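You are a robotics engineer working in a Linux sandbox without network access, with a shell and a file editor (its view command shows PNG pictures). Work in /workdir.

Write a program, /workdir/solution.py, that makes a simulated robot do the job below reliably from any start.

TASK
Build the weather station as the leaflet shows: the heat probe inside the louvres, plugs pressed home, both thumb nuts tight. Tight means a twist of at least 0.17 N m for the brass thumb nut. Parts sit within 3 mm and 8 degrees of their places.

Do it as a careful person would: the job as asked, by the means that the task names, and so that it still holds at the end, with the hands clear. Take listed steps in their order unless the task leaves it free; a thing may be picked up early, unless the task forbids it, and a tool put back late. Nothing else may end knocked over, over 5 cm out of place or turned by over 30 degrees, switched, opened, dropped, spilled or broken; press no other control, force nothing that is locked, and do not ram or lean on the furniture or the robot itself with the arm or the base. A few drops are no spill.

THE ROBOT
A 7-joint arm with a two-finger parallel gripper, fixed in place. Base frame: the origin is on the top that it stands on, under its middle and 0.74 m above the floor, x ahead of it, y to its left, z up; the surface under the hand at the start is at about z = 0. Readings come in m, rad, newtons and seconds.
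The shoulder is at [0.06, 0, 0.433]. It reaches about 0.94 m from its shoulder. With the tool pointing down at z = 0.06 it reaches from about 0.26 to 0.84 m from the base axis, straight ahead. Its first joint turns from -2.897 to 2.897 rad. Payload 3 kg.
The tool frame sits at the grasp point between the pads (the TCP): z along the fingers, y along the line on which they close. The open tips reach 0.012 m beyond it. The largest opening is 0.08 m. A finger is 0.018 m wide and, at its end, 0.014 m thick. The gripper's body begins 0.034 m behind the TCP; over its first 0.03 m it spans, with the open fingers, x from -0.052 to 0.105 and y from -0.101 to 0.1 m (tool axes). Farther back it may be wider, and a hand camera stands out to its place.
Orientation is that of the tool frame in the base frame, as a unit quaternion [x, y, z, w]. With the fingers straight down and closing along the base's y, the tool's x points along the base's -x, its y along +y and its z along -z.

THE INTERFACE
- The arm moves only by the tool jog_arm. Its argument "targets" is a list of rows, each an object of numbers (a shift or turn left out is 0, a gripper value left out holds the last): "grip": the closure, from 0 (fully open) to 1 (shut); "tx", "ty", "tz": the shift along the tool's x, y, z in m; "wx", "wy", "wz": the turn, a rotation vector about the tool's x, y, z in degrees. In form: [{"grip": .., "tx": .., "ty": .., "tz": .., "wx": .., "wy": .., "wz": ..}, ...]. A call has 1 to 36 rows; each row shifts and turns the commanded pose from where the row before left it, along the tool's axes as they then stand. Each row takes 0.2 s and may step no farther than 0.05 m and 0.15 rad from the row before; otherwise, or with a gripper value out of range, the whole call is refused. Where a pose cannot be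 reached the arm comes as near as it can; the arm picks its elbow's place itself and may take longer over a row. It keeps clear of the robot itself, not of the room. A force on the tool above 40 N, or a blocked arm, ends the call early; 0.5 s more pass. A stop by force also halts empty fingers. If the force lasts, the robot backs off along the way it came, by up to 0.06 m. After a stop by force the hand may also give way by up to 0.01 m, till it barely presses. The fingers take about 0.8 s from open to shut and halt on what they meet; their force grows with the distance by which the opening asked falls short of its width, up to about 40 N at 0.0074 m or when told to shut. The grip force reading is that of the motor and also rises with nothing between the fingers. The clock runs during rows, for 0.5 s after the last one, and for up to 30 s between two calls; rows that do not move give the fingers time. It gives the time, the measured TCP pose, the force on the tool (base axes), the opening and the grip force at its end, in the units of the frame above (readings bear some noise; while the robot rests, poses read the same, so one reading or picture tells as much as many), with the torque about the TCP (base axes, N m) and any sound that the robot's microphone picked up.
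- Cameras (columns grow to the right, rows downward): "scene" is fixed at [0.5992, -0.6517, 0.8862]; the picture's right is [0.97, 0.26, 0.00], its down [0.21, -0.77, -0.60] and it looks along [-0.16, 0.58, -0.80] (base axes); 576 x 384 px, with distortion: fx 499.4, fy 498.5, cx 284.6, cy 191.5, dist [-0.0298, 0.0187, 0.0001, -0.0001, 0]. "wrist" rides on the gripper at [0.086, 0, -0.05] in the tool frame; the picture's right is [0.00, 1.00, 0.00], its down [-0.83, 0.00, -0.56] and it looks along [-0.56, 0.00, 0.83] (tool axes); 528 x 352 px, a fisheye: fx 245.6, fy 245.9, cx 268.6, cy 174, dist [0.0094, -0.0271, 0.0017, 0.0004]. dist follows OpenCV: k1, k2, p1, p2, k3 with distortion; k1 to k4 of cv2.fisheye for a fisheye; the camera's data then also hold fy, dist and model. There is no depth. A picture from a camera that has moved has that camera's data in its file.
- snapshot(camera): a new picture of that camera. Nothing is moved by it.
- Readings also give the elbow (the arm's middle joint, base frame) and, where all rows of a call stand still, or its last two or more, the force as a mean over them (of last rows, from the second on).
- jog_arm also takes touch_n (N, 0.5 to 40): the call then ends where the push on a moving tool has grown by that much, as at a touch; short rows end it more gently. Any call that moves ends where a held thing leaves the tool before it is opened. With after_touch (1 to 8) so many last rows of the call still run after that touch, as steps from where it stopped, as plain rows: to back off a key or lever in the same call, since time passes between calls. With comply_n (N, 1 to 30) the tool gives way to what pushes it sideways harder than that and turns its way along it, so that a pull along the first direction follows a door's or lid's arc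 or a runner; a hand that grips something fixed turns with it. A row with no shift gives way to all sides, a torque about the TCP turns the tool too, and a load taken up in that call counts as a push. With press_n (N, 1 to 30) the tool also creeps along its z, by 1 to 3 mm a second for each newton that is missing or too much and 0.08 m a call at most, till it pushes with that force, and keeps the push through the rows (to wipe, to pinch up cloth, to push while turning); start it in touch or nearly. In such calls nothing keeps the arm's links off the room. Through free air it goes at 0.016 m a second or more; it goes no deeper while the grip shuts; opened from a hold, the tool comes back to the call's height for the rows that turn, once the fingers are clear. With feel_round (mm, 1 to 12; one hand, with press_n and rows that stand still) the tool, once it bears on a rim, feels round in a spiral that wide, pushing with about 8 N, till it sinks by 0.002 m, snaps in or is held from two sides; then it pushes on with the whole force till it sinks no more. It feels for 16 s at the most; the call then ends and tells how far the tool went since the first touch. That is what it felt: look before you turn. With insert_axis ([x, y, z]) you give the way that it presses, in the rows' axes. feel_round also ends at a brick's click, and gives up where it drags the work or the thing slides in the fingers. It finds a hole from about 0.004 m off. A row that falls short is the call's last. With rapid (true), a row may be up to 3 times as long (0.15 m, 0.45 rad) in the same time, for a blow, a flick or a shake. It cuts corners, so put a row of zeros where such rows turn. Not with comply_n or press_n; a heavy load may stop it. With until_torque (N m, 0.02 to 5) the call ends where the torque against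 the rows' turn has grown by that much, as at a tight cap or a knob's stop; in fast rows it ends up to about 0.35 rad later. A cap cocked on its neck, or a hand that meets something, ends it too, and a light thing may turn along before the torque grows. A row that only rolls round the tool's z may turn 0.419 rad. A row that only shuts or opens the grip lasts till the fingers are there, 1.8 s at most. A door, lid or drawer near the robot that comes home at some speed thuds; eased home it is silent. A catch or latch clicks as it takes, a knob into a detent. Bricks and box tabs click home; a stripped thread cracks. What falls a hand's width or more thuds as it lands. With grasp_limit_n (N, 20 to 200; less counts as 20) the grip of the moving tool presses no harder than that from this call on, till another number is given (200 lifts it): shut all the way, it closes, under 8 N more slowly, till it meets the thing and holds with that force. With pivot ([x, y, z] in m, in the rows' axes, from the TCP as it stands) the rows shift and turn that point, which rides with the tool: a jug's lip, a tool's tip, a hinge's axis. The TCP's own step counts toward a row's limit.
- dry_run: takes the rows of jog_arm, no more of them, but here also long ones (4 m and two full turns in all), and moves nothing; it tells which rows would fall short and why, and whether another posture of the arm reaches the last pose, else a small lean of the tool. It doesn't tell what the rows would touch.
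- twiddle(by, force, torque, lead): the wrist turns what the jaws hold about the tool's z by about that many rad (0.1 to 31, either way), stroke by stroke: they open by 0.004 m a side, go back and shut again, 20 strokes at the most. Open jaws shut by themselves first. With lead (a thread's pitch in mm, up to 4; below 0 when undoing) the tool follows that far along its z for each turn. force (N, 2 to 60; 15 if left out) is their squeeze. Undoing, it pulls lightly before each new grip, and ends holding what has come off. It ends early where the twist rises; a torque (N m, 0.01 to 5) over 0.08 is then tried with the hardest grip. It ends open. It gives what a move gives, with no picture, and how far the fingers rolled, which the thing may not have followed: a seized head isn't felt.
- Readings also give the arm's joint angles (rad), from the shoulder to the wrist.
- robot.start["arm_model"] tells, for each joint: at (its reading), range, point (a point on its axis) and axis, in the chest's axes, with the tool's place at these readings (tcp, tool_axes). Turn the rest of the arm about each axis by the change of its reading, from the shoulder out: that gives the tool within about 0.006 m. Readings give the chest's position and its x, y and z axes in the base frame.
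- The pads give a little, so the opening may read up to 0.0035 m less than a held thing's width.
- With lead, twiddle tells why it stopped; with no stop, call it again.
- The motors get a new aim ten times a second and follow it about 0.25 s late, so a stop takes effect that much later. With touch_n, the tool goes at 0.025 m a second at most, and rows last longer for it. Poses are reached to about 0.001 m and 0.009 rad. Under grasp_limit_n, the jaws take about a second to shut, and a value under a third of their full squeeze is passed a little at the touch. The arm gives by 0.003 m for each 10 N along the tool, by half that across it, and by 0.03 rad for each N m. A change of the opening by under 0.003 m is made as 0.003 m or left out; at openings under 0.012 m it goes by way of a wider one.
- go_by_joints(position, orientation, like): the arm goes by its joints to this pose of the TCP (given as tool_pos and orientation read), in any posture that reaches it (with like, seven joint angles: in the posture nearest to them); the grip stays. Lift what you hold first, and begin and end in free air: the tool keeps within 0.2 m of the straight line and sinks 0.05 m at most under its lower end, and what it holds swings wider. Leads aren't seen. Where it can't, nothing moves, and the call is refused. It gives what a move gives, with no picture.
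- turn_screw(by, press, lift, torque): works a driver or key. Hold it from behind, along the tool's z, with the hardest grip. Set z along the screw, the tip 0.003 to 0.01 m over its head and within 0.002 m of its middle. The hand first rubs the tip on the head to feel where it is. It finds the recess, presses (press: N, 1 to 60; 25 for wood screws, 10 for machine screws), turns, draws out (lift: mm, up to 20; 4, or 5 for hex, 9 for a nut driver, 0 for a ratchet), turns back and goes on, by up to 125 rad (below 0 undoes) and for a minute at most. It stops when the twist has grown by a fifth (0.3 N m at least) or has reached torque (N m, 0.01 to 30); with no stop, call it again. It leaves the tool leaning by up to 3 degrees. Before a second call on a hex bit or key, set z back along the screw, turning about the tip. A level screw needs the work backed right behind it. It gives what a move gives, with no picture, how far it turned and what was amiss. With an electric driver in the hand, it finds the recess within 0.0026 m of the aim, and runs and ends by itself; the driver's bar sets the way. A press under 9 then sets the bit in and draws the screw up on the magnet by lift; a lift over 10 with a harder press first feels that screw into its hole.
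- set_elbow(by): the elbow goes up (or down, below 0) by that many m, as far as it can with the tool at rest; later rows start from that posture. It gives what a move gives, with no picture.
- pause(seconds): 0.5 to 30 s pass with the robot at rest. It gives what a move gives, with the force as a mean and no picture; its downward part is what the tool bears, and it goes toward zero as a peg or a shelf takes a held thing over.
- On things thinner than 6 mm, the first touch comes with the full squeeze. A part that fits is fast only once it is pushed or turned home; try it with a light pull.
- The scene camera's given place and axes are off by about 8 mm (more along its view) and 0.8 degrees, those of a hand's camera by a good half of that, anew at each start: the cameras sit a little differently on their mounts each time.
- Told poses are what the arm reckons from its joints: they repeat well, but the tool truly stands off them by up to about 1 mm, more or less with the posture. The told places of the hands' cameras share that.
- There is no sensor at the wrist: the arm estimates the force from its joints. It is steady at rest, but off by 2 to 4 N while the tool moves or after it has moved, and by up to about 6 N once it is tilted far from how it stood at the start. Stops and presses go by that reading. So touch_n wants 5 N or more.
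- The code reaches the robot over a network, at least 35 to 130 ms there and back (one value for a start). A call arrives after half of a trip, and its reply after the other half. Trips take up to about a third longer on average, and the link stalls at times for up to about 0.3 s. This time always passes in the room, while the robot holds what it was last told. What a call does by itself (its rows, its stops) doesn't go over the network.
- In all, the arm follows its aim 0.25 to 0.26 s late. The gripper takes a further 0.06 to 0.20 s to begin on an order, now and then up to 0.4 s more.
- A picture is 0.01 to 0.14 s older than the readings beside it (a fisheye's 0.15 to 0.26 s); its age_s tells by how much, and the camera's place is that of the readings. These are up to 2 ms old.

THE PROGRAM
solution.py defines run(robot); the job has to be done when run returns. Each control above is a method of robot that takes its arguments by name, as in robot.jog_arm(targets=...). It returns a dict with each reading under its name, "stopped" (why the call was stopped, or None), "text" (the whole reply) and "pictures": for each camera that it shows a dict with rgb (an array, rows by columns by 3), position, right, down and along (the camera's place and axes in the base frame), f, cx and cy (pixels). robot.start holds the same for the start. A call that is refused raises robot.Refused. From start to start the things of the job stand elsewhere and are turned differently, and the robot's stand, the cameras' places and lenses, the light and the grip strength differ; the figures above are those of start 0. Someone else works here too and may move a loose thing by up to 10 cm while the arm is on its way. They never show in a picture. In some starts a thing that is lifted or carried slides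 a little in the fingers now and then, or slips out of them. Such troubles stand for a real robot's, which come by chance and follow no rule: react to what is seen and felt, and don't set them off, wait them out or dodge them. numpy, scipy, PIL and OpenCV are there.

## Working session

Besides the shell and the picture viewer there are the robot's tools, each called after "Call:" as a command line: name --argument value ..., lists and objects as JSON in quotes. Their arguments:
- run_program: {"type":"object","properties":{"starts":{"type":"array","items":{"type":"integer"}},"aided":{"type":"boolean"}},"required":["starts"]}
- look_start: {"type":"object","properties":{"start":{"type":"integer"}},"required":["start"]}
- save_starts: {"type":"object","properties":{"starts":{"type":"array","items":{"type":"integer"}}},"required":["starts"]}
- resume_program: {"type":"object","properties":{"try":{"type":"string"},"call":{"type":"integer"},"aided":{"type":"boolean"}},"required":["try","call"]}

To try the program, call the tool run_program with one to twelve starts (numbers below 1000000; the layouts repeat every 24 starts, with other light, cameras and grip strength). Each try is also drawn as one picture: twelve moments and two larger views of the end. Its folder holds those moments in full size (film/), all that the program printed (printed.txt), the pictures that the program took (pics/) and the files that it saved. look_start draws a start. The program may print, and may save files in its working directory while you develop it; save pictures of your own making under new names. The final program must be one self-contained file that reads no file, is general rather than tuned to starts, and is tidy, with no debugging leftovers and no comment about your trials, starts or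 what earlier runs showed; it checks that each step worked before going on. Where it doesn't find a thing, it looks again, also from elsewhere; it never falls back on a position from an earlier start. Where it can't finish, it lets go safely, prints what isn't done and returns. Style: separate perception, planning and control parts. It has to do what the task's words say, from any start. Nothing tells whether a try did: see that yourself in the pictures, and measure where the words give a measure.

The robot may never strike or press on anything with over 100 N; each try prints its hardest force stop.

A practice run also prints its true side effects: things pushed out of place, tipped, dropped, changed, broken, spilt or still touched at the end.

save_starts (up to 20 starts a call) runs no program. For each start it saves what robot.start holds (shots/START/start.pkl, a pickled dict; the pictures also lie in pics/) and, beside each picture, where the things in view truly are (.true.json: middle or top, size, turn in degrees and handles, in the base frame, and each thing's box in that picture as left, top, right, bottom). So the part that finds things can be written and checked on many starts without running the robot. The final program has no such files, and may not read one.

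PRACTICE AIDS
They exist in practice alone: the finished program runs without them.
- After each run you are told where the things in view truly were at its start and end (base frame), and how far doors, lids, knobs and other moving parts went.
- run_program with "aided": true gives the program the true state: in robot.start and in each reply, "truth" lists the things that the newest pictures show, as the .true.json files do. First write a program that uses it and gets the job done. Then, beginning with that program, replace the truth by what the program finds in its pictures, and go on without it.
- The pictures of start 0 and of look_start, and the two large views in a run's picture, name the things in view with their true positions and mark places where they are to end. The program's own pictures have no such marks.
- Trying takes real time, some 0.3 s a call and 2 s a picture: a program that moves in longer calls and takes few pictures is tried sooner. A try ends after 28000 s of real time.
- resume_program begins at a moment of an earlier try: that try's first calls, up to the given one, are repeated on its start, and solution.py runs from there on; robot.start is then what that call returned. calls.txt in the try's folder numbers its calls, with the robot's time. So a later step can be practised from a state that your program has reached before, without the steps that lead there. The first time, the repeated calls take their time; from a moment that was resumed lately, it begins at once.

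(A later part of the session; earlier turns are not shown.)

View /workdir/runs/018_start2/film.png

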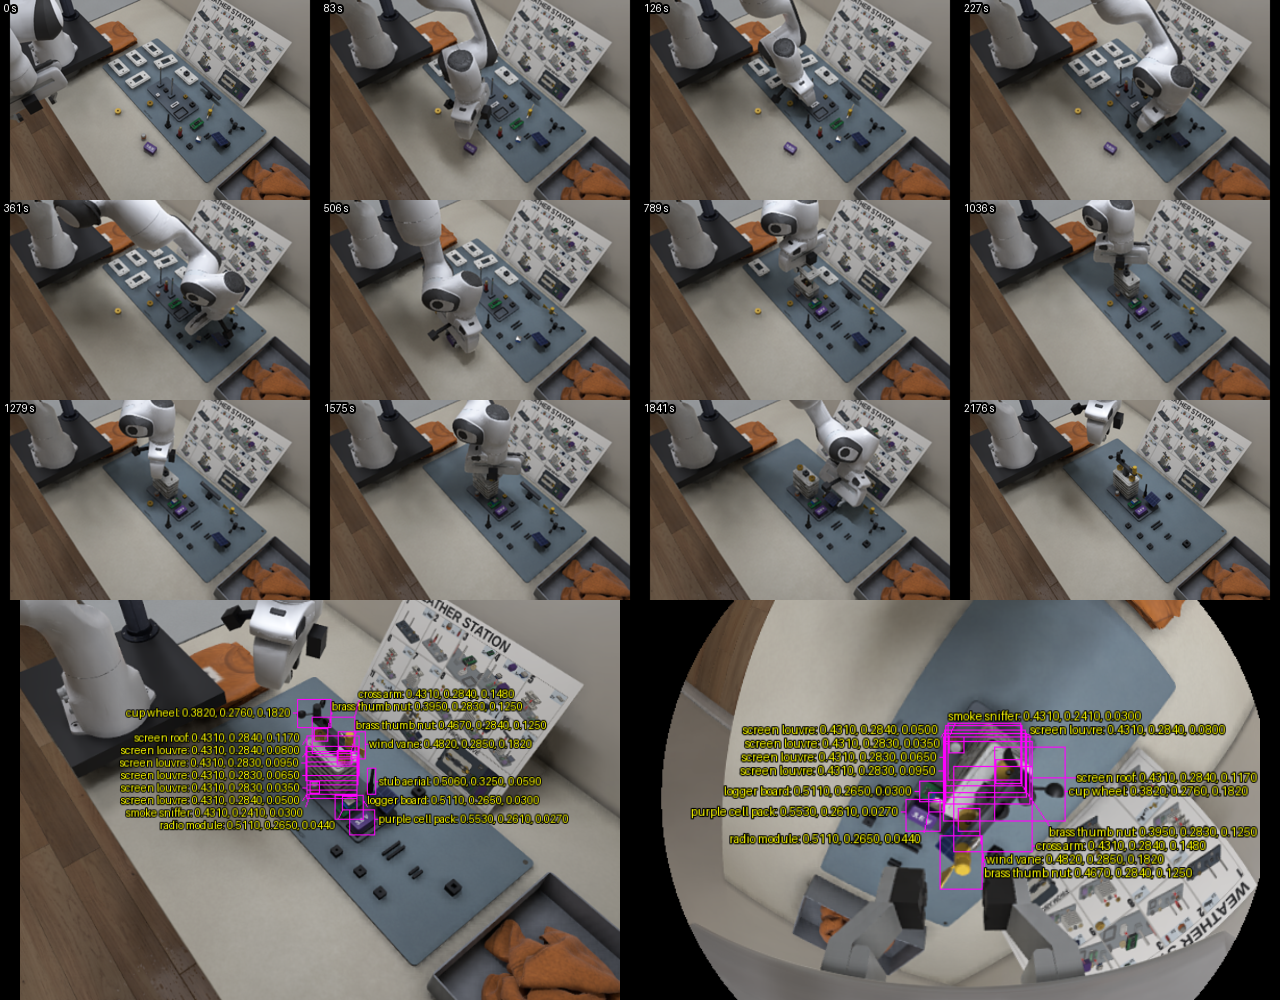

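```bash
cd /workdir && python lg.py 18 1 -1 18 1100 | cut -c1-900; echo; echo; python lg.py 18 4 -1 18 1000
```

```text
 b0.57 calib 11 [-0.1 5.9 -8.4 0.1 -0.3 -0.3] [3.9 3.8 0.1 -0. 0.1 0.4]; find(screen louvre 0.60) find(radio module 0.69) find(screen louvre 0.60)
#25 44s == 0 smoke sniffer real 237 cpu 64: plan 374; take(c0.8 w19 l-10 p-10) seen0.64/0.62 seen0.71/0.58 h0.47 h0.54 b0.69 h0.40 b0.70 P(1.2,-0.3,7.3) FEEL P(1.5,-1.0,1.9) h0.41 P(1.3,-1.0,1.9)(1.5,-0.9,1.8) 1.8/3 1.6/6 1.5/9 1.4/11 1.2/14 1.0/17 ~snap 0.7/21 b0.73 after0.63 [-1.3 -1.6 -0.4] yaw -2.9 tilt 0/0
#63 133s == 1 heat probe real 397 cpu 74: plan 382; take(c2.1 w14 l40 p40) seen0.83/0.65 seen1.06/0.78 h0.71 h0.75 b0.63 h0.78 b0.64 P(0.2,0.5,9.6) FEEL P(2.0,-0.7,0.8) h0.74 P(2.1,-0.7,0.8)(2.2,-0.7,0.8) 0.6/6 0.4/9 0.4/12 0.3/16 0.2/19 0.1/22 ~snap -0.4/25 b0.62 after0.63 [-1.5 -0.5 -1.3] yaw 0.0 tilt 0/0
#99 195s == 2 logger board real 539 cpu 88: plan 24; take(c1.4 w28 l19 p20) seen0.98/0.66 seen0.84/0.50 h0.54 h0.58 b0.63 h0.61 b0.63 P(0.4,0.7,7.0) FEEL P(1.0,-2.2,0.9) h0.59 P(1.0,-1.9,1.1)(0.6,-1.8,0.5) 0.3/10 0.1/12 ~snap -0.8/14 b0.57 after0.62 [1.5 -2.1 -0.3] yaw 0.0 tilt 0/0
#134 253s == 3 cell pack real 666 cpu 93: plan 2; !!there is no way to it #134
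    plan 2; !!there is no way to it #136
    b[8]0.58 plan 6; take(c3.3 w44 l-20 p-20) seen0.28/0.19 search(cell p 0.97) search(cell p 0.99) !!it was not where it had been #158
    plan 6; take(c3.3 w44 l20 p20) seen1.04/0.67 seen1.07/0.72 stopped stopped in row 6: the held thing left the tool; the commanded pose is now t; !!it slipped out of the fingers #171
    b[8]0.57 search(cell p 1.10) search(cell p 0.98) plan 6; take(c3.1 w44 l20 p20) seen1.06/0.70 seen1.10/0.74 h0.56 set down 3.61 2.36 20.00; search(cell p 1.10) search(cell p 0.99) !!it could not be put in as it was held #219
    plan 4; take(c2.7 w44 l20 p20) seen1.14/0.75 seen1.13/0.69 h0.63 h0.64 b0.60 h0.67 b0.61 P(0.5,0.5,6.8) FEEL P(1.2,2.8,-0.4) h0.58 P(0.6,2.7,-0.5)(0.7,2.7,-0.6) -0.7/7 -0.8/10 b0.61 after0.65 [-1.8 -2.9 0.2] yaw -0.1 tilt 0/0
#253 518s == 4 radio module real 1026 cpu 148: plan 66; take(c1.6 w26 l9 p10) seen1.00/0.70 seen0.98/0.69 h0.63 h0.68 b0.55 host0.67 h0.60 b0.60 host0.64 P(-0.1,0.1,6.1) FEEL ~snap P(-0.1,0.1,0.3) b0.62 after0.67 [0.9 -0.2 -1.3] yaw -0.1 tilt 0/2
#280 566s == 5 screen louvre real 1111 cpu 156: plan 318; take(c1.5 w56 l-0 p0) seen1.03/0.84 seen0.93/0.82 h0.53 h0.76 b0.52 h0.75 b0.52 P(0.4,-0.1,97.8)(-0.0,-0.1,51.1) b0.60 after0.69 [0.4 -0.3 -0.] yaw 0.1 tilt 0/0
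#307 623s == 6 screen louvre real 1202 cpu 173: plan 226; take(c1.6 w56 l0 p0) seen1.12/0.75 seen0.97/0.82 h0.79 h0.77 b0.61 h0.76 b0.61 P(-0.1,0.1,83.0)(-0.3,-0.2,35.9) b0.63 after0.64 [0.7 -0.2 0.4] yaw -0.9 tilt 0/0
#334 671s == 7 screen louvre real 1277 cpu 183: plan 134; take(c1.7 w56 l7 p10) seen0.82/0.82 seen0.59/0.66 h0.69 h0.76 b0.63 h0.74 b0.62 P(-0.5,-0.2,68.5)(-0.2,-0.2,28.0) b0.68 after0.78 [0.4 -0.4 0.9] yaw -0.9 tilt 0/0
#361 719s == 8 screen louvre real 1358 cpu 192: plan 56; take(c2.0 w56 l30 p30) seen1.21/0.85 seen1.21/0.88 h0.88 set down 9.47 2.60 20.00; search(screen 0.78) search(screen 0.60) !!there was no way to its place #388
    plan 184; take(c0.5 w56 l-0 p0) seen0.52/0.62 seen0.52/0.75 h0.66 h0.73 b0.64 h0.69 b0.63 P(-0.5,0.2,52.0)(-0.3,0.6,5.2) b0.65 after0.70 [0.9 -0.8 -0.2] yaw 0.1 tilt 0/0
#415 849s == 9 screen louvre real 1574 cpu 231: plan 12; take(c4.7 w56 l50 p50) seen1.22/0.83 seen1.20/0.83 h0.61 h0.62 b0.60 h0.62 b0.60 P(0.5,0.0,38.4)(-0.3,-0.1,10.1) b0.71 after0.79 [0.7 -0.1 -0.1] yaw 0.2 tilt 0/0
#446 909s == 10 screen roof real 1672 cpu 236: plan 10; take(c1.3 w20 l19 p20) seen1.24/0.81 seen1.17/0.78 h0.74 h0.71 b0.59 h0.69 b0.60 P(0.7,-0.3,24.3) h0.69 b0.55 P(0.9,1.2,23.3)(1.2,1.6,0.3) 0.3/5 0.2/8 0.2/10 b0.60 after0.67 [-1.3 -1.2 0.7] yaw -0.7 tilt 0/0
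#483 970s == 11 thumb nut real 1866 cpu 247: plan 942; take(c0.7 w25 l0 p0) seen1.23/0.71 seen1.27/0.68 h0.60 h0.55 b0.63 h0.54 b0.61 P(0.3,-0.4,8.6)(0.2,-0.2,7.3) b0.70 nut 0.65 [0.1 0.3 6.9] T d=[1. -0.1 -0.3] yaw 3.4 tilt 0/0; 0.10-0.07 0.14-0.13 -0.11--0.09 -0.01--0.06 -0.06--0.05 0.17-0.18 0.02-0.05 b0.70 nut 0.61 [0.1 0.6 5.] T d=[1.1 -1. 0.1] yaw -6.5 tilt 1/0; 0.11-0.11 0.07-0.08 0.03-0.01 0.19-0.18 -0.05--0.03 -0.11--0.08 0.03-0.06 b0.60 nut 0.59 [-0.7 -1. 3.4] T d=[0.7 -0.2 1.6] yaw 7.1 tilt 1/0; 0.14-0.17 -0.08--0.07 0.10-0.08 0.10-0.07 0.05-0.04 0.10-0.13 0.05-0.02 b0.74 nut 0.68 [-0.2 0.1 1.] T d=[1.3 -1. -0.3] yaw -3.5 tilt 0/0; 0.10-0.11 -0.04--0.01 0.11-0.14 0.04-0.04 0.01-0.08! -0.03-0.02! -0.08-0.05! b0.48 nut 0.06 [-0.3 0.4 0.3] T d=[4.4 -0.6 1.3] yaw 1.1 tilt 1/0; !!it did not sit right #734
    plan 1134; take(c0.6 w25 l1 p0) seen1.17/0.66 seen1.19/0.65 h0.25 stopped stopped in row 8: the held thing left the tool; the commanded pose is now t; !!it slipped out of the fingers #750
    b[8]0.63 plan 108; take(c1.2 w25 l20 p20) seen1.09/0.63 seen1.09/0.58 h0.49 h0.54 ...(3662)


 b0.48 calib 11 [-2.6 0.7 -7.5 0.1 0.5 -0.] [-0.8 -2. -0.4 -0.1 0.1 0.2]; find(radio module 0.64) find(radio module 0.64)
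#25 46s == 0 smoke sniffer real 232 cpu 63: plan 151; take(c1.5 w19 l-0 p0) seen0.91/0.62 seen0.92/0.63 h0.44 h0.45 b0.66 h0.50 b0.68 P(0.4,-0.1,10.2) FEEL P(2.2,-1.0,1.5) h0.44 P(1.6,-0.1,2.0)(1.7,-0.0,1.9) 1.9/3 1.7/5 1.6/9 1.5/12 1.2/14 ~snap 0.7/16 b0.72 after0.68 [-0.5 0.4 -0.9] yaw -5.0 tilt 0/0
#59 129s == 1 heat probe real 386 cpu 73: plan 512; take(c2.0 w14 l40 p40) seen0.99/0.66 seen1.09/0.73 h0.68 h0.71 b0.65 h0.73 b0.64 P(-0.2,-0.7,7.7) FEEL P(-0.0,-1.1,1.4) h0.70 P(-0.0,-1.0,1.4)(0.1,-1.1,1.4) 1.3/3 1.1/6 0.9/10 1.1/13 ~snap 0.3/16 b0.68 after0.67 [-0.4 0.8 -1.6] yaw -0.1 tilt 0/0
#95 198s == 2 logger board real 552 cpu 85: plan 46; take(c0.7 w52 l10 p10) seen0.88/0.67 seen0.77/0.51 h0.56 h0.42 b0.54 h0.50 b0.55 P(-0.2,0.4,4.1) FEEL P(-0.1,0.5,1.1) h0.50 P(0.1,0.5,1.1)(0.2,0.7,1.1) 1.1/3 0.9/6 0.8/9 0.7/12 0.6/15 0.8/18 ~snap 0.3/21 b0.57 after0.60 [-0.4 -0.1 -1.2] yaw -0.2 tilt 0/0
#133 258s == 3 cell pack real 692 cpu 92: plan 142; take(c3.1 w28 l0 p0) seen0.98/0.67 seen0.94/0.64 h0.56 set down 1.24 1.56 0.00; search(cell p 1.15) search(cell p 0.99) !!it lay awkwardly #161
    plan 198; take(c3.8 w44 l0 p0) seen1.09/0.77 seen1.01/0.72 h0.74 set down 0.71 1.40 0.00; search(cell p 1.14) search(cell p 1.01) !!it lay awkwardly #190
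    b[8]0.55 plan 18; take(c2.9 w44 l41 p40) seen1.07/0.78 seen1.06/0.66 h0.68 h0.71 b0.63 h0.72 b0.66 P(0.3,0.5,2.9)(0.1,0.4,-1.0) -1.1/7 -1.2/11 b0.67 after0.61 [-0.1 -0.7 -0.8] yaw -0.2 tilt 0/0
#228 455s == 4 radio module real 947 cpu 119: plan 12; take(c3.4 w26 l-28 p10) seen0.75/0.57 seen0.74/0.65 h0.63 h0.64 b0.56 host0.65 h0.61 b0.56 host0.59 P(-0.2,-0.3,6.3) FEEL ~snap P(-0.4,-0.4,0.2) b0.60 after0.63 [-0.6 -0.4 -1.7] yaw 0.6 tilt 0/1
#255 502s == 5 screen louvre real 1032 cpu 125: plan 254; take(c1.9 w56 l-1 p0) seen1.03/0.78 seen0.89/0.80 h0.78 h0.76 b0.47 h0.77 b0.48 P(0.0,0.1,98.5)(0.1,0.1,51.1) b0.65 after0.64 [-0.8 -1.1 0.2] yaw -0.4 tilt 0/0
#282 562s == 6 screen louvre real 1132 cpu 142: plan 168; take(c1.6 w56 l5 p0) seen0.92/0.73 seen0.84/0.83 h0.82 h0.69 b0.61 h0.74 b0.61 P(-0.1,0.1,83.0)(-0.1,-0.0,34.8) b0.63 after0.67 [-0.9 -0.3 -0.3] yaw -0.2 tilt 0/0
#309 616s == 7 screen louvre real 1225 cpu 153: plan 126; take(c1.5 w56 l10 p10) seen1.08/0.72 seen0.95/0.85 h0.85 h0.75 b0.65 h0.74 b0.61 P(0.2,0.7,67.4)(0.1,0.7,28.3) b0.62 after0.74 [-1.1 -0.3 0.4] yaw -0.1 tilt 0/0
#336 666s == 8 screen louvre real 1303 cpu 162: plan 40; take(c2.4 w56 l10 p10) seen0.97/0.78 seen0.82/0.82 h0.80 !!there is no place to lay it #349
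    !!there is no place to lay it #349
    !!the station was not found #349
    !!there is no place to lay it #349
    !!the station was not found #349
    !!there is no place to lay it #349
    !!the station was not found #349
    !!there is no place to lay it #349
    !!the station was not found #349
    !!there is no place to lay it #349
    !!the station was not found #349
    !!there is no place to lay it #349
    !!there is no place to lay it #349
    !!there is no place to lay it #349
    !!the station was not found #349
    !!there is no place to lay it #349
    !!the station was not found #349
    !!there is no place to lay it #349
    !!the station was not found #349
    !!there is no place to lay it #349
    !!the station was not found #349
    !!there is no place to lay it #349
    !!the station was not found #349
    !!there i ...(1053)
```

```bash
cd /workdir && python lg.py 18 17 -1 18 2500 | cut -c1-700
```

```text
 elbow [0.45 -0.25 -0.87 2.59 -0.29 0.73 -0.19] [0.0631, -0.069, 0.7521]; elbow [0.01 -0.18 -0.42 2.6 -0.11 0.71 -0.32] [0.0781, -0.034, 0.757] [0. 0. 0.1 0. 0. 0.]; b0.53 calib 11 [9.1 -2.9 -6. 0.1 0.5 0.1] [-11.9 -4.6 -0.1 0. -0. 0.2]; find(cup wheel 0.16) find(stub aerial 0.71) find(radio module 0.60) find(cup wheel 0.16) find(radio module 0.60) search(cup wh 0.11) search(cup wh 0.20) search(cup wh 0.07) search(cup wh 0.14) search(cup wh 0.15) search(cup wh 0.18) search(cup wh 0.03) search(cup wh 0.06) search(cup wh 0.10) search(cup wh 0.17)
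#86 234s == 0 smoke sniffer real 483 cpu 100: plan 354; take(c2.4 w19 l9 p10) seen0.91/0.66 seen0.94/0.63 h0.45 h0.58 b0.57 h0.52 b0.57 P(-0.2,-0.2,9.1) FEEL P(2.8,0.1,1.1) h0.47 P(3.0,0.5,1.2)(2.9,0.7,1.3) 1.3/7 1.0/10 0.9/13 0.8/17 ~snap 0.2/19 b0.56 after0.47 [1.9 -2.5 -1.1] yaw -5.9 tilt 0/0
#123 300s == 1 heat probe real 619 cpu 110: plan 472; take(c2.0 w14 l40 p40) seen1.04/0.67 seen1.12/0.72 h0.62 h0.66 b0.54 h0.66 b0.58 P(-0.1,-0.3,5.0)(0.3,-0.1,2.2) 2.1/7 1.9/10 1.8/13 1.7/17 ~snap 1.3/21 b0.55 after0.64 [-0.9 -0.4 -1.] yaw 0.1 tilt 0/0
#157 363s == 2 logger board real 734 cpu 124: plan 46; take(c10.1 w29 l20 p20) seen0.76/0.62 seen0.67/0.53 set down 9.84 2.48 10.00; search(logger 0.73) search(logger 0.59) !!it lay awkwardly #185
    plan 56; take(c0.7 w52 l9 p10) seen0.81/0.72 seen0.63/0.58 h0.56 h0.54 b0.57 h0.46 b0.60 P(-0.5,-0.6,3.0)(-0.2,-0.3,1.5) 1.4/6 1.2/9 1.0/13 0.8/16 0.7/19 ~snap 0.3/21 b0.61 after0.57 [1. -0.7 -1.1] yaw 0.0 tilt 0/0
#220 480s == 3 cell pack real 909 cpu 142: plan 78; take(c3.8 w28 l20 p20) seen1.02/0.63 seen1.01/0.63 h0.57 set down 3.10 1.84 20.00; search(cell p 1.09) search(cell p 0.99) !!it lay awkwardly #249
    plan 24; take(c3.0 w44 l50 p50) seen1.01/0.75 seen1.10/0.79 h0.73 h0.61 b0.65 h0.72 b0.66 P(-0.2,0.4,3.4)(0.2,0.1,3.3) 3.4/6 3.2/8 b0.58 after0.49 [2.3 -0.3 0.] yaw 0.2 tilt 0/0
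#277 587s == 4 radio module real 1055 cpu 159: plan 4; take(c9.9 w26 l50 p50) seen0.57/0.64 seen0.73/0.68 h0.61 set down 1.76 1.24 50.00; search(radio  0.63) search(radio  0.52) search(radio  0.61) search(radio  0.70) search(radio  0.69) search(radio  0.46) search(radio  0.35) elbow [-0.48 0.35 0.89 2.69 -0.79 1.08 0.06] [0.2291, -0.017, 0.712]; elbow [-0.32 0.29 0.74 2.7 -0.73 1.03 0.01] [0.22, 0.0049, 0.7181] [-0. -0.1 -0. 0. 0. 0.]; search(radio  0.26) search(radio  0.36) search(radio  0.26) search(radio  0.43) search(radio  0.12) elbow [-0.55 0.39 0.89 2.54 -0.61 0.63 0.34] [0.2371, -0.034, 0.7049]; elbow [-0.01 0.25 0.41 2.57 -0.25 0.54 0.08] [0.2121, 0.0299, 0.7211] [0.1 0.2 -0.5 -0.2 
    plan 14; take(c2.3 w18 l38 p0) seen0.76/0.67 seen0.74/0.78 h0.66 h0.70 b0.60 host0.59 h0.64 b0.61 host0.59 P(-0.6,0.3,7.6) FEEL ~snap P(-0.5,-0.8,0.2) b0.63 after0.63 [0.9 -0.7 -1.3] yaw -1.0 tilt 0/1
#412 906s == 5 screen louvre real 1498 cpu 230: plan 310; take(c2.0 w56 l10 p10) seen1.11/0.75 seen1.04/0.78 h0.84 h0.76 b0.40 h0.76 b0.43 P(-0.7,-0.0,98.4)(-0.7,-0.1,75.1) b0.56 after0.67 [1.4 -0. 1.2] yaw 0.0 tilt 0/0
#439 964s == 6 screen louvre real 1598 cpu 248: plan 258; take(c1.8 w56 l-0 p0) seen1.16/0.78 seen1.01/0.74 h0.76 h0.71 b0.59 h0.74 b0.58 P(-0.6,-0.1,85.3) FEEL stopped stopped in row 8: the force on the tool passed its limit at 40 N (the readi; P(-2.1,-0.1,27.0) h0.67 P(-2.2,-0.0,27.0)(-1.9,-0.0,36.2) b0.60 after0.69 [1.8 -0.5 -0.6] yaw 0.1 tilt 0/0
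#468 1024s == 7 screen louvre real 1710 cpu 260: plan 104; take(c2.3 w56 l19 p20) seen1.31/0.85 seen1.21/0.81 h0.73 elbow [-0.27 0.81 0.85 2.79 1.15 -0.27 0.1] [0.334, -0.01, 0.611]; elbow [-0.19 0.71 0.66 2.9 0.43 -0.22 0.75] [0.3199, 0.0021, 0.6299] [-0.1 0.1 -0. -0.1 -0.1 -0.1]; h0.71 b0.56 h0.71 b0.52 P(-0.9,-0.2,69.1) h0.71 b0.57 P(-0.8,-0.2,68.3)(-0.9,-0.2,32.1) b0.59 after0.75 [1.8 -0.8 0.4] yaw -0.0 tilt 0/0
#503 1080s == 8 screen louvre real 1816 cpu 267: plan 8; take(c3.1 w56 l10 p10) seen0.98/0.74 seen0.82/0.73 h0.78 h0.69 b0.58 h0.68 b0.59 P(-0.5,-0.9,52.4)(-0.6,-1.0,15.9) b0.61 after0.72 [2. -0.8 -0.5] yaw 0.0 tilt 0/0
#530 1127s == 9 screen louvre real 1906 cpu 272: plan 0; !!there is no way to it #530
    plan 0; !!there is no way to it #530
    b[8]0.56 plan 0; !!there is no way to it #536
    plan 0; !!there is no way to it #536
    b[8]0.58 plan 0; !!there is no way to it #542
    plan 0; !!there is no way to it #542
    b[8]0.57 find(cup wheel 0.54) find(cup wheel 0.54) plan 0; !!there is no way to it #560
    plan 0; !!there is no way to it #560
    b[8]0.55 plan 0; !!there is no way to it #566
    plan 0; !!there is no way to it #566
    b[8]0.57 plan 0; !!there is no way to it #572
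    plan 0; !!there is no way to it #572
    END real 2146 cpu 355;
```

```bash
cd /workdir && python lg.py 18 19 -1 10 1500 | sed -E 's/ (h|b|host)0\.[4-9][0-9]//g; s/ -?[0-9]\.[0-9]\/[0-9]+//g; s/ seen[0-9.]+\/0\.[5-9][0-9]//g; s/ real [0-9]+ cpu [0-9]+//' | cut -c1-420; echo;  python lg.py 18 23 -1 10 1500 | sed -E 's/ (h|b|host)0\.[4-9][0-9]//g; s/ -?[0-9]\.[0-9]\/[0-9]+//g; s/ seen[0-9.]+\/0\.[5-9][0-9]//g; s/ real [0-9]+ cpu [0-9]+//' | cut -c1-420
```

```text
 elbow [0.64 -0.14 -0.84 2.52 -0.15 0.72 -0.08] [0.1059, -0.0429, 0.7541]; elbow [0.64 -0.14 -0.84 2.52 -0.15 0.72 -0.08] [0.1059, -0.0429, 0.7541] [0. 0.2 0. 0. 0. 0.]; calib 11 [-2.6 -4.2 -3.7 -0.2 0.3 0.] [-0.7 -3.2 -0.1 -0.2 0.2 0.2]; find(smoke sniffer 0.59) find(radio module 0.61) find(smoke sniffer 0.59) find(radio module 0.61)
#26 46s == 0 smoke sniffer: plan 184; take(c1.3 w19 l-10 p-10) P(-0.2,-0.3,4.6)(-0.2,-0.1,1.3) ~snap after0.63 [0.5 1.6 -0.5] yaw 0.1 tilt 0/0
#62 130s == 1 heat probe: plan 438; take(c2.1 w14 l40 p40) P(0.8,-0.9,9.6) FEEL ~snap P(-2.2,1.5,-0.5) after0.67 [0.3 2.2 -1.7] yaw 0.2 tilt 0/0
#90 193s == 2 logger board: plan 46; take(c0.7 w52 l10 p10) P(0.6,-0.5,3.8)(0.8,-0.1,1.8) ~snap after0.61 [-0.3 -0. -0.7] yaw -1.1 tilt 0/0
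#125 246s == 3 cell pack: plan 60; take(c3.5 w44 l10 p10) set down 0.08 1.84 10.00; search(cell p 1.07) search(cell p 1.00) !!it lay awkwardly #154
    plan 216; take(c3.8 w44 l0 p0) set down 0.72 1.77 0.00; search(cell p 1.10) search(cell p 1.01) !!it lay awkwardly #183
    b[8]0.54 plan 18; take(c2.9 w44 l41 p40) P(0.0,0.4,1.6)(0.0,0.5,1.2) after0.63 [-1. 0.1 -0.5] yaw 0.0 tilt 0/0
#217 445s == 4 radio module: plan 4; take(c1.8 w18 l13 p0) P(0.5,0.3,7.2) FEEL P(0.5,-0.3,5.2) P(0.4,0.3,5.8) FEEL ~snap P(0.2,-0.0,-0.1) after0.62 [0.2 0.1 -0.8] yaw -2.0 tilt 0/1
#252 505s == 5 screen louvre: plan 428; take(c1.5 w56 l-1 p0) P(0.7,0.2,98.1)(0.6,-0.3,51.3) after0.68 [-0.1 -0.3 0.3] yaw 0.1 tilt 0/0
#279 561s == 6 screen louvre: plan 364; take(c1.2 w56 l-0 p0) P(0.2,-0.1,83.3)(0.5,0.2,34.9) after0.67 [-0.2 -0.3 0.5] yaw 0.0 tilt 0/0
#307 614s == 7 screen louvre: plan 196; take(c1.2 w56 l0 p0) P(-0.3,0.2,67.9)(0.1,0.4,20.8) after0.68 [-0.3 -0.4 0.2] yaw 0.0 tilt 0/0
#334 664s == 8 screen louvre: plan 100; take(c1.2 w56 l0 p0) P(-0.0,-0.1,52.5)(0.3,-0.3,11.2) after0.69 [-0.1 0.1 -0.1] yaw -0.1 tilt 0/0
#361 715s == 9 screen louvre: plan 50; take(c1.8 w56 l-10 p-10) elbow [1.61 0.37 -0.88 2.4 0.41 0.41 0.42] [0.1181, 0.1651, 0.7091]; elbow [0.84 0.23 -0.19 2.42 -0.18 0.38 0.84] [0.1709, 0.1021, 0.7232] [-0.2 0.1 0.4 0. 0. 0.]; P(0.1,0.3,38.0)(-0.0,0.6,0.8) after0.67 [-0.2 -0.2 -0.1] yaw -0.1 tilt 0/0
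#388 776s == 10 screen roof: plan 10; take(c1.1 w20 l10 p10) P(0.5,-0.1,23.1)(0.2,-0.1,0.9) after0.79 [-0.4 2. 0.5] yaw 0.3 tilt 0/0

 calib 11 [3.9 2.8 7.4 -0.3 0.1 0.2] [-5. 7.4 -0.1 0.1 0. -0.2]; find(cross arm 0.68) find(smoke sniffer 0.64) find(radio module 0.56) find(smoke sniffer 0.64) find(radio module 0.56)
#25 46s == 0 smoke sniffer: plan 82; take(c1.3 w19 l20 p20) P(-0.6,-0.4,10.8) FEEL P(-5.5,-1.8,-0.8) h0.35 P(-5.9,-2.0,1.6)(-6.0,-2.1,1.6) after0.14 [-0.3 18.1 11.4] yaw -7.0 tilt 0/100 after0.17 [-1.2 18.5 13.2] yaw -6.9 tilt 1/100 !!it did not sit right #80
    plan 250; take(c0.8 w19 l-10 p-10) seen0.18/0.25 search(smoke  0.58) search(smoke  0.59) !!it was not where it had been #96
    b[8]0.59 plan 104; take(c17.0 w19 l-2 p100) set down 90.51 2.27 10.00; search(smoke  0.58) search(smoke  0.60) !!it lay awkwardly #131
    plan 8; elbow [-1.12 0.77 0.84 2.53 -0.27 0.26 -1.66] [0.228, -0.2059, 0.6231]; elbow [-0.42 0.48 0.38 2.46 0.94 0.43 -2.53] [0.2669, -0.06, 0.6791] [-0. 0. 0.1 0.2 -0.2 -0.]; take(c4.4 w19 l-30 p60) P(-0.3,-0.0,5.4)(-0.2,-0.2,-1.3) ~snap after0.51 [-0.1 -2. -1.6] yaw -3.0 tilt 0/0
#180 379s == 1 heat probe: plan 246; take(c2.1 w14 l40 p40) P(0.1,-0.4,10.4) FEEL P(-2.5,0.1,1.4) P(-2.3,-0.3,1.2)(-2.4,-0.4,1.2) ~snap after0.73 [-2.3 0.4 -1.9] yaw 1.0 tilt 0/0
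#218 450s == 2 logger board: plan 14; take(c2.5 w28 l20 p20) seen0.81/0.39 P(0.2,0.4,8.1) FEEL P(-0.5,-1.9,1.2) P(-0.4,-1.9,1.4)(-0.5,-2.1,1.5) ~snap after0.66 [0.3 -2.3 -1.3] yaw 0.1 tilt 0/0
#257 511s == 3 cell pack: plan 114; take(c3.2 w28 l1 p0) set down 1.05 1.07 0.00; search(cell p 1.10) search(cell p 1.01) !!it lay awkwardly #286
    plan 8; take(c2.9 w44 l41 p40) P(-0.0,0.2,2.0)(0.5,0.1,-0.3) after0.70 [0.6 -0.7 -1.] yaw 0.2 tilt 0/0
#316 626s == 4 radio module: plan 12; take(c2.2 w18 l-0 p0) P(0.6,-0.4,5.7) FEEL ~snap P(0.6,-0.0,0.0) after0.69 [0.5 0.2 -1.] yaw 1.0 tilt 0/2
#343 679s == 5 screen louvre: plan 580; take(c1.5 w56 l-1 p0) P(-0.0,0.3,98.1)(0.6,0.0,50.9) after0.68 [0.4 -0.1 -0.4] yaw 0.1 tilt 0/0
#370 742s == 6 screen louvre: plan 490; take(c1.4 w56 l0 p0) P(-0.8,0.9,82.9)(-0.2,0.8,36.4) after0.68 [1.2 -0.2 -0.3] yaw 0.1 tilt 0/0
#397 795s == 7 screen louvre: plan 364; take(c1.2 w56 l-0 p0) P(-0.1,0.5,67.6)(0.7,0.2,21.0) after0.69 [0.7 -0.1 0.1] yaw 0.1 tilt 0/0
#424 844s == 8 screen louvre: plan 238; take(c0.9 w56 l-3 p0) P(-0.5,0.3,53.0)(-0.1,-0.1,5.6) after0.68 [0.9 -0. -0.3] yaw 0.1 tilt 0/0
#451 893s == 9 screen louvre: plan 78; take(c0.9 w56 l20 p20) P(0.2,0.3,38.2)(0.1,0.4,4.2) after0.84 [-0.1 0.5 -0.1] yaw 0.1 tilt 0/0
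#478 936s == 10 screen roof: plan 10; take(c1.2 w20 l19 p20) P(0.6,-0.3,27.9) FEEL P(1.4,0.1,-0.5) P(1.6,-0.1,-0.5)(1.7,0.0,-0.6) after0.64 [-2.2 -0.8 0.7] yaw 0.2 tilt 0/0
```

```bash
cd /workdir && for s in 19 23; do python lg.py 18 $s 11 18 1200 | sed -E 's/ (h|b|host)0\.[4-9][0-9]//g;  s/ seen[0-9.]+\/0\.[5-9][0-9]//g; s/ yaw [-0-9.]+ tilt [0-9]+\/[0-9]+//g' | cut -c1-900; echo; done;  python lg.py 18 2 11 12 1500 | cut -c560-1500
```

```text
#421 838s == 11 thumb nut real 1621 cpu 198: plan 1058; take(c0.7 w25 l10 p10) P(0.2,-1.2,7.2) nut 0.63 [0.1 -0.2 7.1] T d=[0.1 -0.2 -0.3]; 0.14-0.12 0.01--0.01 -0.12--0.10 -0.22--0.22 0.00--0.03 0.03-0.01 -0.08--0.05 nut 0.67 [-0.2 0.2 5.4] T d=[-1.6 -0.2 0.3]; -0.02--0.06 -0.27--0.25 -0.12--0.08 -0.07--0.05 -0.14--0.15 -0.12--0.11 -0.07--0.08 nut 0.63 [-0.3 0.4 3.4] T d=[-1.9 -0.4 1.]; -0.18--0.16 -0.12--0.16 -0.06--0.04 -0.29--0.27 -0.18--0.16 0.03-0.04 -0.06--0.04 nut 0.68 [-0.4 0.1 1.8] T d=[-2. -0.4 0.4]; 0.03-0.07 -0.13--0.16 -0.16--0.13 -0.18--0.20 0.11--0.06 -0.21--0.17! -0.15--0.01! nut 0.60 [-0.2 0.8 0.5] T d=[-0.5 -0.5 0.7];
#674 1261s == 12 thumb nut real 2756 cpu 229: plan 690; take(c0.8 w25 l0 p0) P(0.2,-0.4,7.9)(0.1,-0.9,6.0) nut 0.62 [0.1 -0.6 6.1] T d=[-1.2 -0.4 0.6]; 0.16-0.15 0.00--0.01 -0.01--0.01 -0.13--0.10 -0.12--0.10 0.01-0.01 -0.03--0.04 nut 0.61 [-0.4 -0.1 4.9] T d=[-1.7 0. 0.6]; -0.05--0.01 -0.13--0.13 -0.04--0.03 -0.07--0.04 -0.09--0.09 -0.14--0.12 -0.07--0.09 nut 0.65 [-0.4 -0.2 3.1] T d=[-1.8 0.1 0.8]; 0.02-0.05 -0.01-0.01 -0.01-0.01 -0.08--0.09 0.01-0.01 0.05-0.05 -0.05--0.01 nut 0.63 [-0.5 -0. 1.7] T d=[-2. 0.3 0.6]; -0.12--0.12 -0.12--0.10 -0.18--0.14 -0.09--0.05 0.11--0.02 0.00-0.07! -0.26--0.07! nut 0.64 [-0.2 0.6 -0.6] T d=[-0.8 0.1 0.3];
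#923 1664s == 13 solar panel real 3530 cpu 241: plan 16; take(c1.3 w52 l30 p30) P(0.3,0.5,11.6) FEEL P(0.1,-2.3,0.2) P(-0.1,-2.3,0.2)(0.2,-2.2,0.1) -0.2/9 -0.3/11 -0.7/15 -0.8/16 -0.9/19 ~snap -1.7/21 after0.69 
#960 1727s == 14 stub aerial real 3653 cpu 250: plan 444; take(c0.8 w8 l20 p20) seen0.70/0.42 seen0.75/0.44 P(-0.2,0.1,6.4)(0.3,0.4,1.8) 1.8/4 1.5/7 1.4/9 1.3/12 1.1/14 1.0/17 ~snap 0.7/18 after0.24  after0.46 
#1000 1805s == 15 cross arm real 3797 cpu 272: plan 22; take(c0.3 w14 l-0 p0) P(0.6,0.2,7.8)(0.7,0.5,1.9) 1.8/4 1.7/7 1.6/9 1.4/12 1.4/14 1.3/17 1.3/19 1.2/22 1.1/24 ~snap 0.3/27 after0.59 [-0.2 -0.3 0.4]
#1039 1865s == 16 wind vane real 3930 cpu 278: plan 286; take(c0.3 w16 l10 p10) P(-0.1,0.2,7.1)(-0.4,-0.1,0.9) 0.8/9 after0.63 [-0.3 0.8 -0.4]
#1069 1926s == 17 cup wheel real 4031 cpu 298: plan 0; !!there is no way to it #1069
    plan 0; !!there is no way to it #1069
    b[8]0.61 plan 0; !!there is no way to it #1075
    plan 0; !!there is no way to it #1075
    b[8]0.60 plan 0; !!there is no way to it #1081
    plan 0; !!there is no way to it #1081
    b[8]0.60 plan 0; !!there is no way to it #1100
    plan 0; !!there is no way to it #1100
    b[8]0.61 plan 0; !!there is no way to it #1106
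    plan 0; !!there is no way to it #1106
    b[8]0.59 plan 0; !!there is no way to it #1112
    plan 0; !!there is no way to it #1112
    END real 4337 cpu 406;

#507 1003s == 11 thumb nut real 2082 cpu 221: plan 194; take(c0.8 w25 l-0 p0) h0.31 P(0.7,-0.1,7.8)(0.9,0.2,6.6) nut 0.68 [0.2 -0.3 6.3] T d=[0.9 0.4 -0.5]; 0.06-0.11 0.17-0.21 0.08-0.07 0.22-0.20 0.05-0.07 0.03-0.05 0.09-0.07 nut 0.67 [-0.2 0. 4.9] T d=[0.9 -1.3 0.4]; 0.02-0.02 0.20-0.20 0.15-0.17 0.05-0.07 0.10-0.07 -0.01--0.03 0.08-0.08 nut 0.71 [-0.3 0.5 2.7] T d=[0.2 -0.8 0.3]; 0.12-0.10 0.12-0.11 0.07-0.07 0.17-0.19 0.08-0.10 0.11-0.08 0.13-0.09 nut 0.40 [-0.5 -0.7 2.] T d=[0.6 0.5 0.7]; 0.09-0.08 0.02-0.03 0.13-0.13 0.09-0.06 0.20-0.10 -0.03-0.09! -0.03-0.15! nut 0.68 [-0.5 0.3 0.2] T d=[0. 0.6 -0.3];
#754 1423s == 12 thumb nut real 3333 cpu 256: plan 76; take(c1.0 w25 l29 p0) P(-0.2,-0.1,7.1)(0.0,-0.3,6.4) nut 0.66 [-0.3 0.3 5.6] T d=[0.4 -0.3 -0.6]; 0.21-0.19 0.10-0.09 -0.03--0.03 -0.01-0.02 0.05-0.04 0.19-0.19 0.08-0.06 nut 0.30 [-0.6 -0.3 3.7] T d=[0.2 1.1 0.8]; 0.14-0.13 0.21-0.17 0.08-0.12 0.07-0.08 0.18-0.21 -0.04--0.04 -0.02--0.02 nut 0.65 [-0.3 0.2 2.9] T d=[1. -1.1 0.1]; 0.09-0.07 0.06-0.07 0.13-0.11 0.08-0.08 0.04-0.07 0.08-0.08 0.06-0.05 nut 0.63 [-0.3 0.2 1.3] T d=[1.3 -1.8 -0.5]; 0.01--0.02 0.07-0.06 0.03-0.02 -0.02--0.02 0.20-0.05 -0.07-0.07! 0.02-0.04! nut 0.62 [-0.5 0.1 0.2] T d=[0.1 0.1 -0.4];
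#1000 1826s == 13 solar panel real 4176 cpu 270: plan 12; take(c1.5 w52 l-13 p40) P(1.4,0.5,11.6) FEEL P(1.9,0.2,1.4) P(1.9,0.1,1.5)(1.8,0.2,1.5) 1.3/5 1.1/7 1.0/11 0.9/13 0.7/16 0.6/19 ~snap 0.1/22 after0.83 
#1038 1887s == 14 stub aerial real 4314 cpu 280: plan 432; take(c0.8 w8 l20 p20) P(0.5,-0.2,6.3)(0.4,0.1,1.8) 1.7/3 1.6/6 1.4/9 1.3/11 1.1/14 1.0/16 ~snap 0.6/18 after0.26  after0.48 
#1078 1969s == 15 cross arm real 4448 cpu 305: plan 22; take(c0.3 w14 l0 p0) P(0.3,-0.2,12.5) FEEL P(2.0,0.8,0.8) P(2.2,0.6,0.8)(2.3,0.5,0.8) 0.8/3 0.7/6 0.7/8 0.7/11 0.6/13 0.6/16 0.5/18 0.4/23 ~snap -0.6/25 after0.56 [-2. -0.3 1.1]
#1118 2029s == 16 wind vane real 4592 cpu 312: plan 168; take(c0.3 w16 l-0 p0) P(0.1,0.2,6.7)(-0.4,-0.1,0.9) 0.9/4 0.9/6 0.8/9 after0.69 [0.5 -0.5 -1.]
#1150 2093s == 17 cup wheel real 4713 cpu 331: plan 0; !!there is no way to it #1150
    plan 0; !!there is no way to it #1150
    b[8]0.60 plan 0; !!there is no way to it #1156
    plan 0; !!there is no way to it #1156
    b[8]0.59 plan 0; !!there is no way to it #1162
    plan 0; !!there is no way to it #1162
    b[8]0.61 plan 0; !!there is no way to it #1181
    plan 0; !!there is no way to it #1181
    b[8]0.60 plan 0; !!there is no way to it #1187
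    plan 0; !!there is no way to it #1187
    b[8]0.60 plan 0; !!there is no way to it #1193
    plan 0; !!there is no way to it #1193
    END real 5028 cpu 455;

9-0.33 0.14-0.16 b0.59 nut 0.59 [-0.8 -1.1 1.7] T d=[0.6 0.1 1.1] yaw -3.1 tilt 0/0; 0.16-0.16 0.19-0.19 0.09-0.06 0.12-0.04 0.38-0.12 0.13-0.14! -0.06-0.13! b0.64 nut 0.63 [-0.3 0.2 -0.1] T d=[-0.4 0.1 -0.1] yaw 6.2 tilt 0/0;
.07-0.09 0.19-0.22 b0.56 nut 0.46 [-0.8 -0.4 1.] T d=[-0.4 1.2 1.2] yaw 3.2 tilt 1/0; 0.21-0.09 0.08-0.01 0.20-0.11 0.13-0.10 0.16-0.08 -0.09--0.04! 0.21-0.24! b0.62 nut 0.69 [-0.4 0.2 -0.2] T d=[-0.9 0.6 -0.4] yaw 1.7 tilt 1/0; 0.08-0.16! b0.65 nut 0.69 [-0.5 0.1 -0.1] T d=[-1.2 0.4 -0.1] yaw 2.7 tilt 1/0;
```

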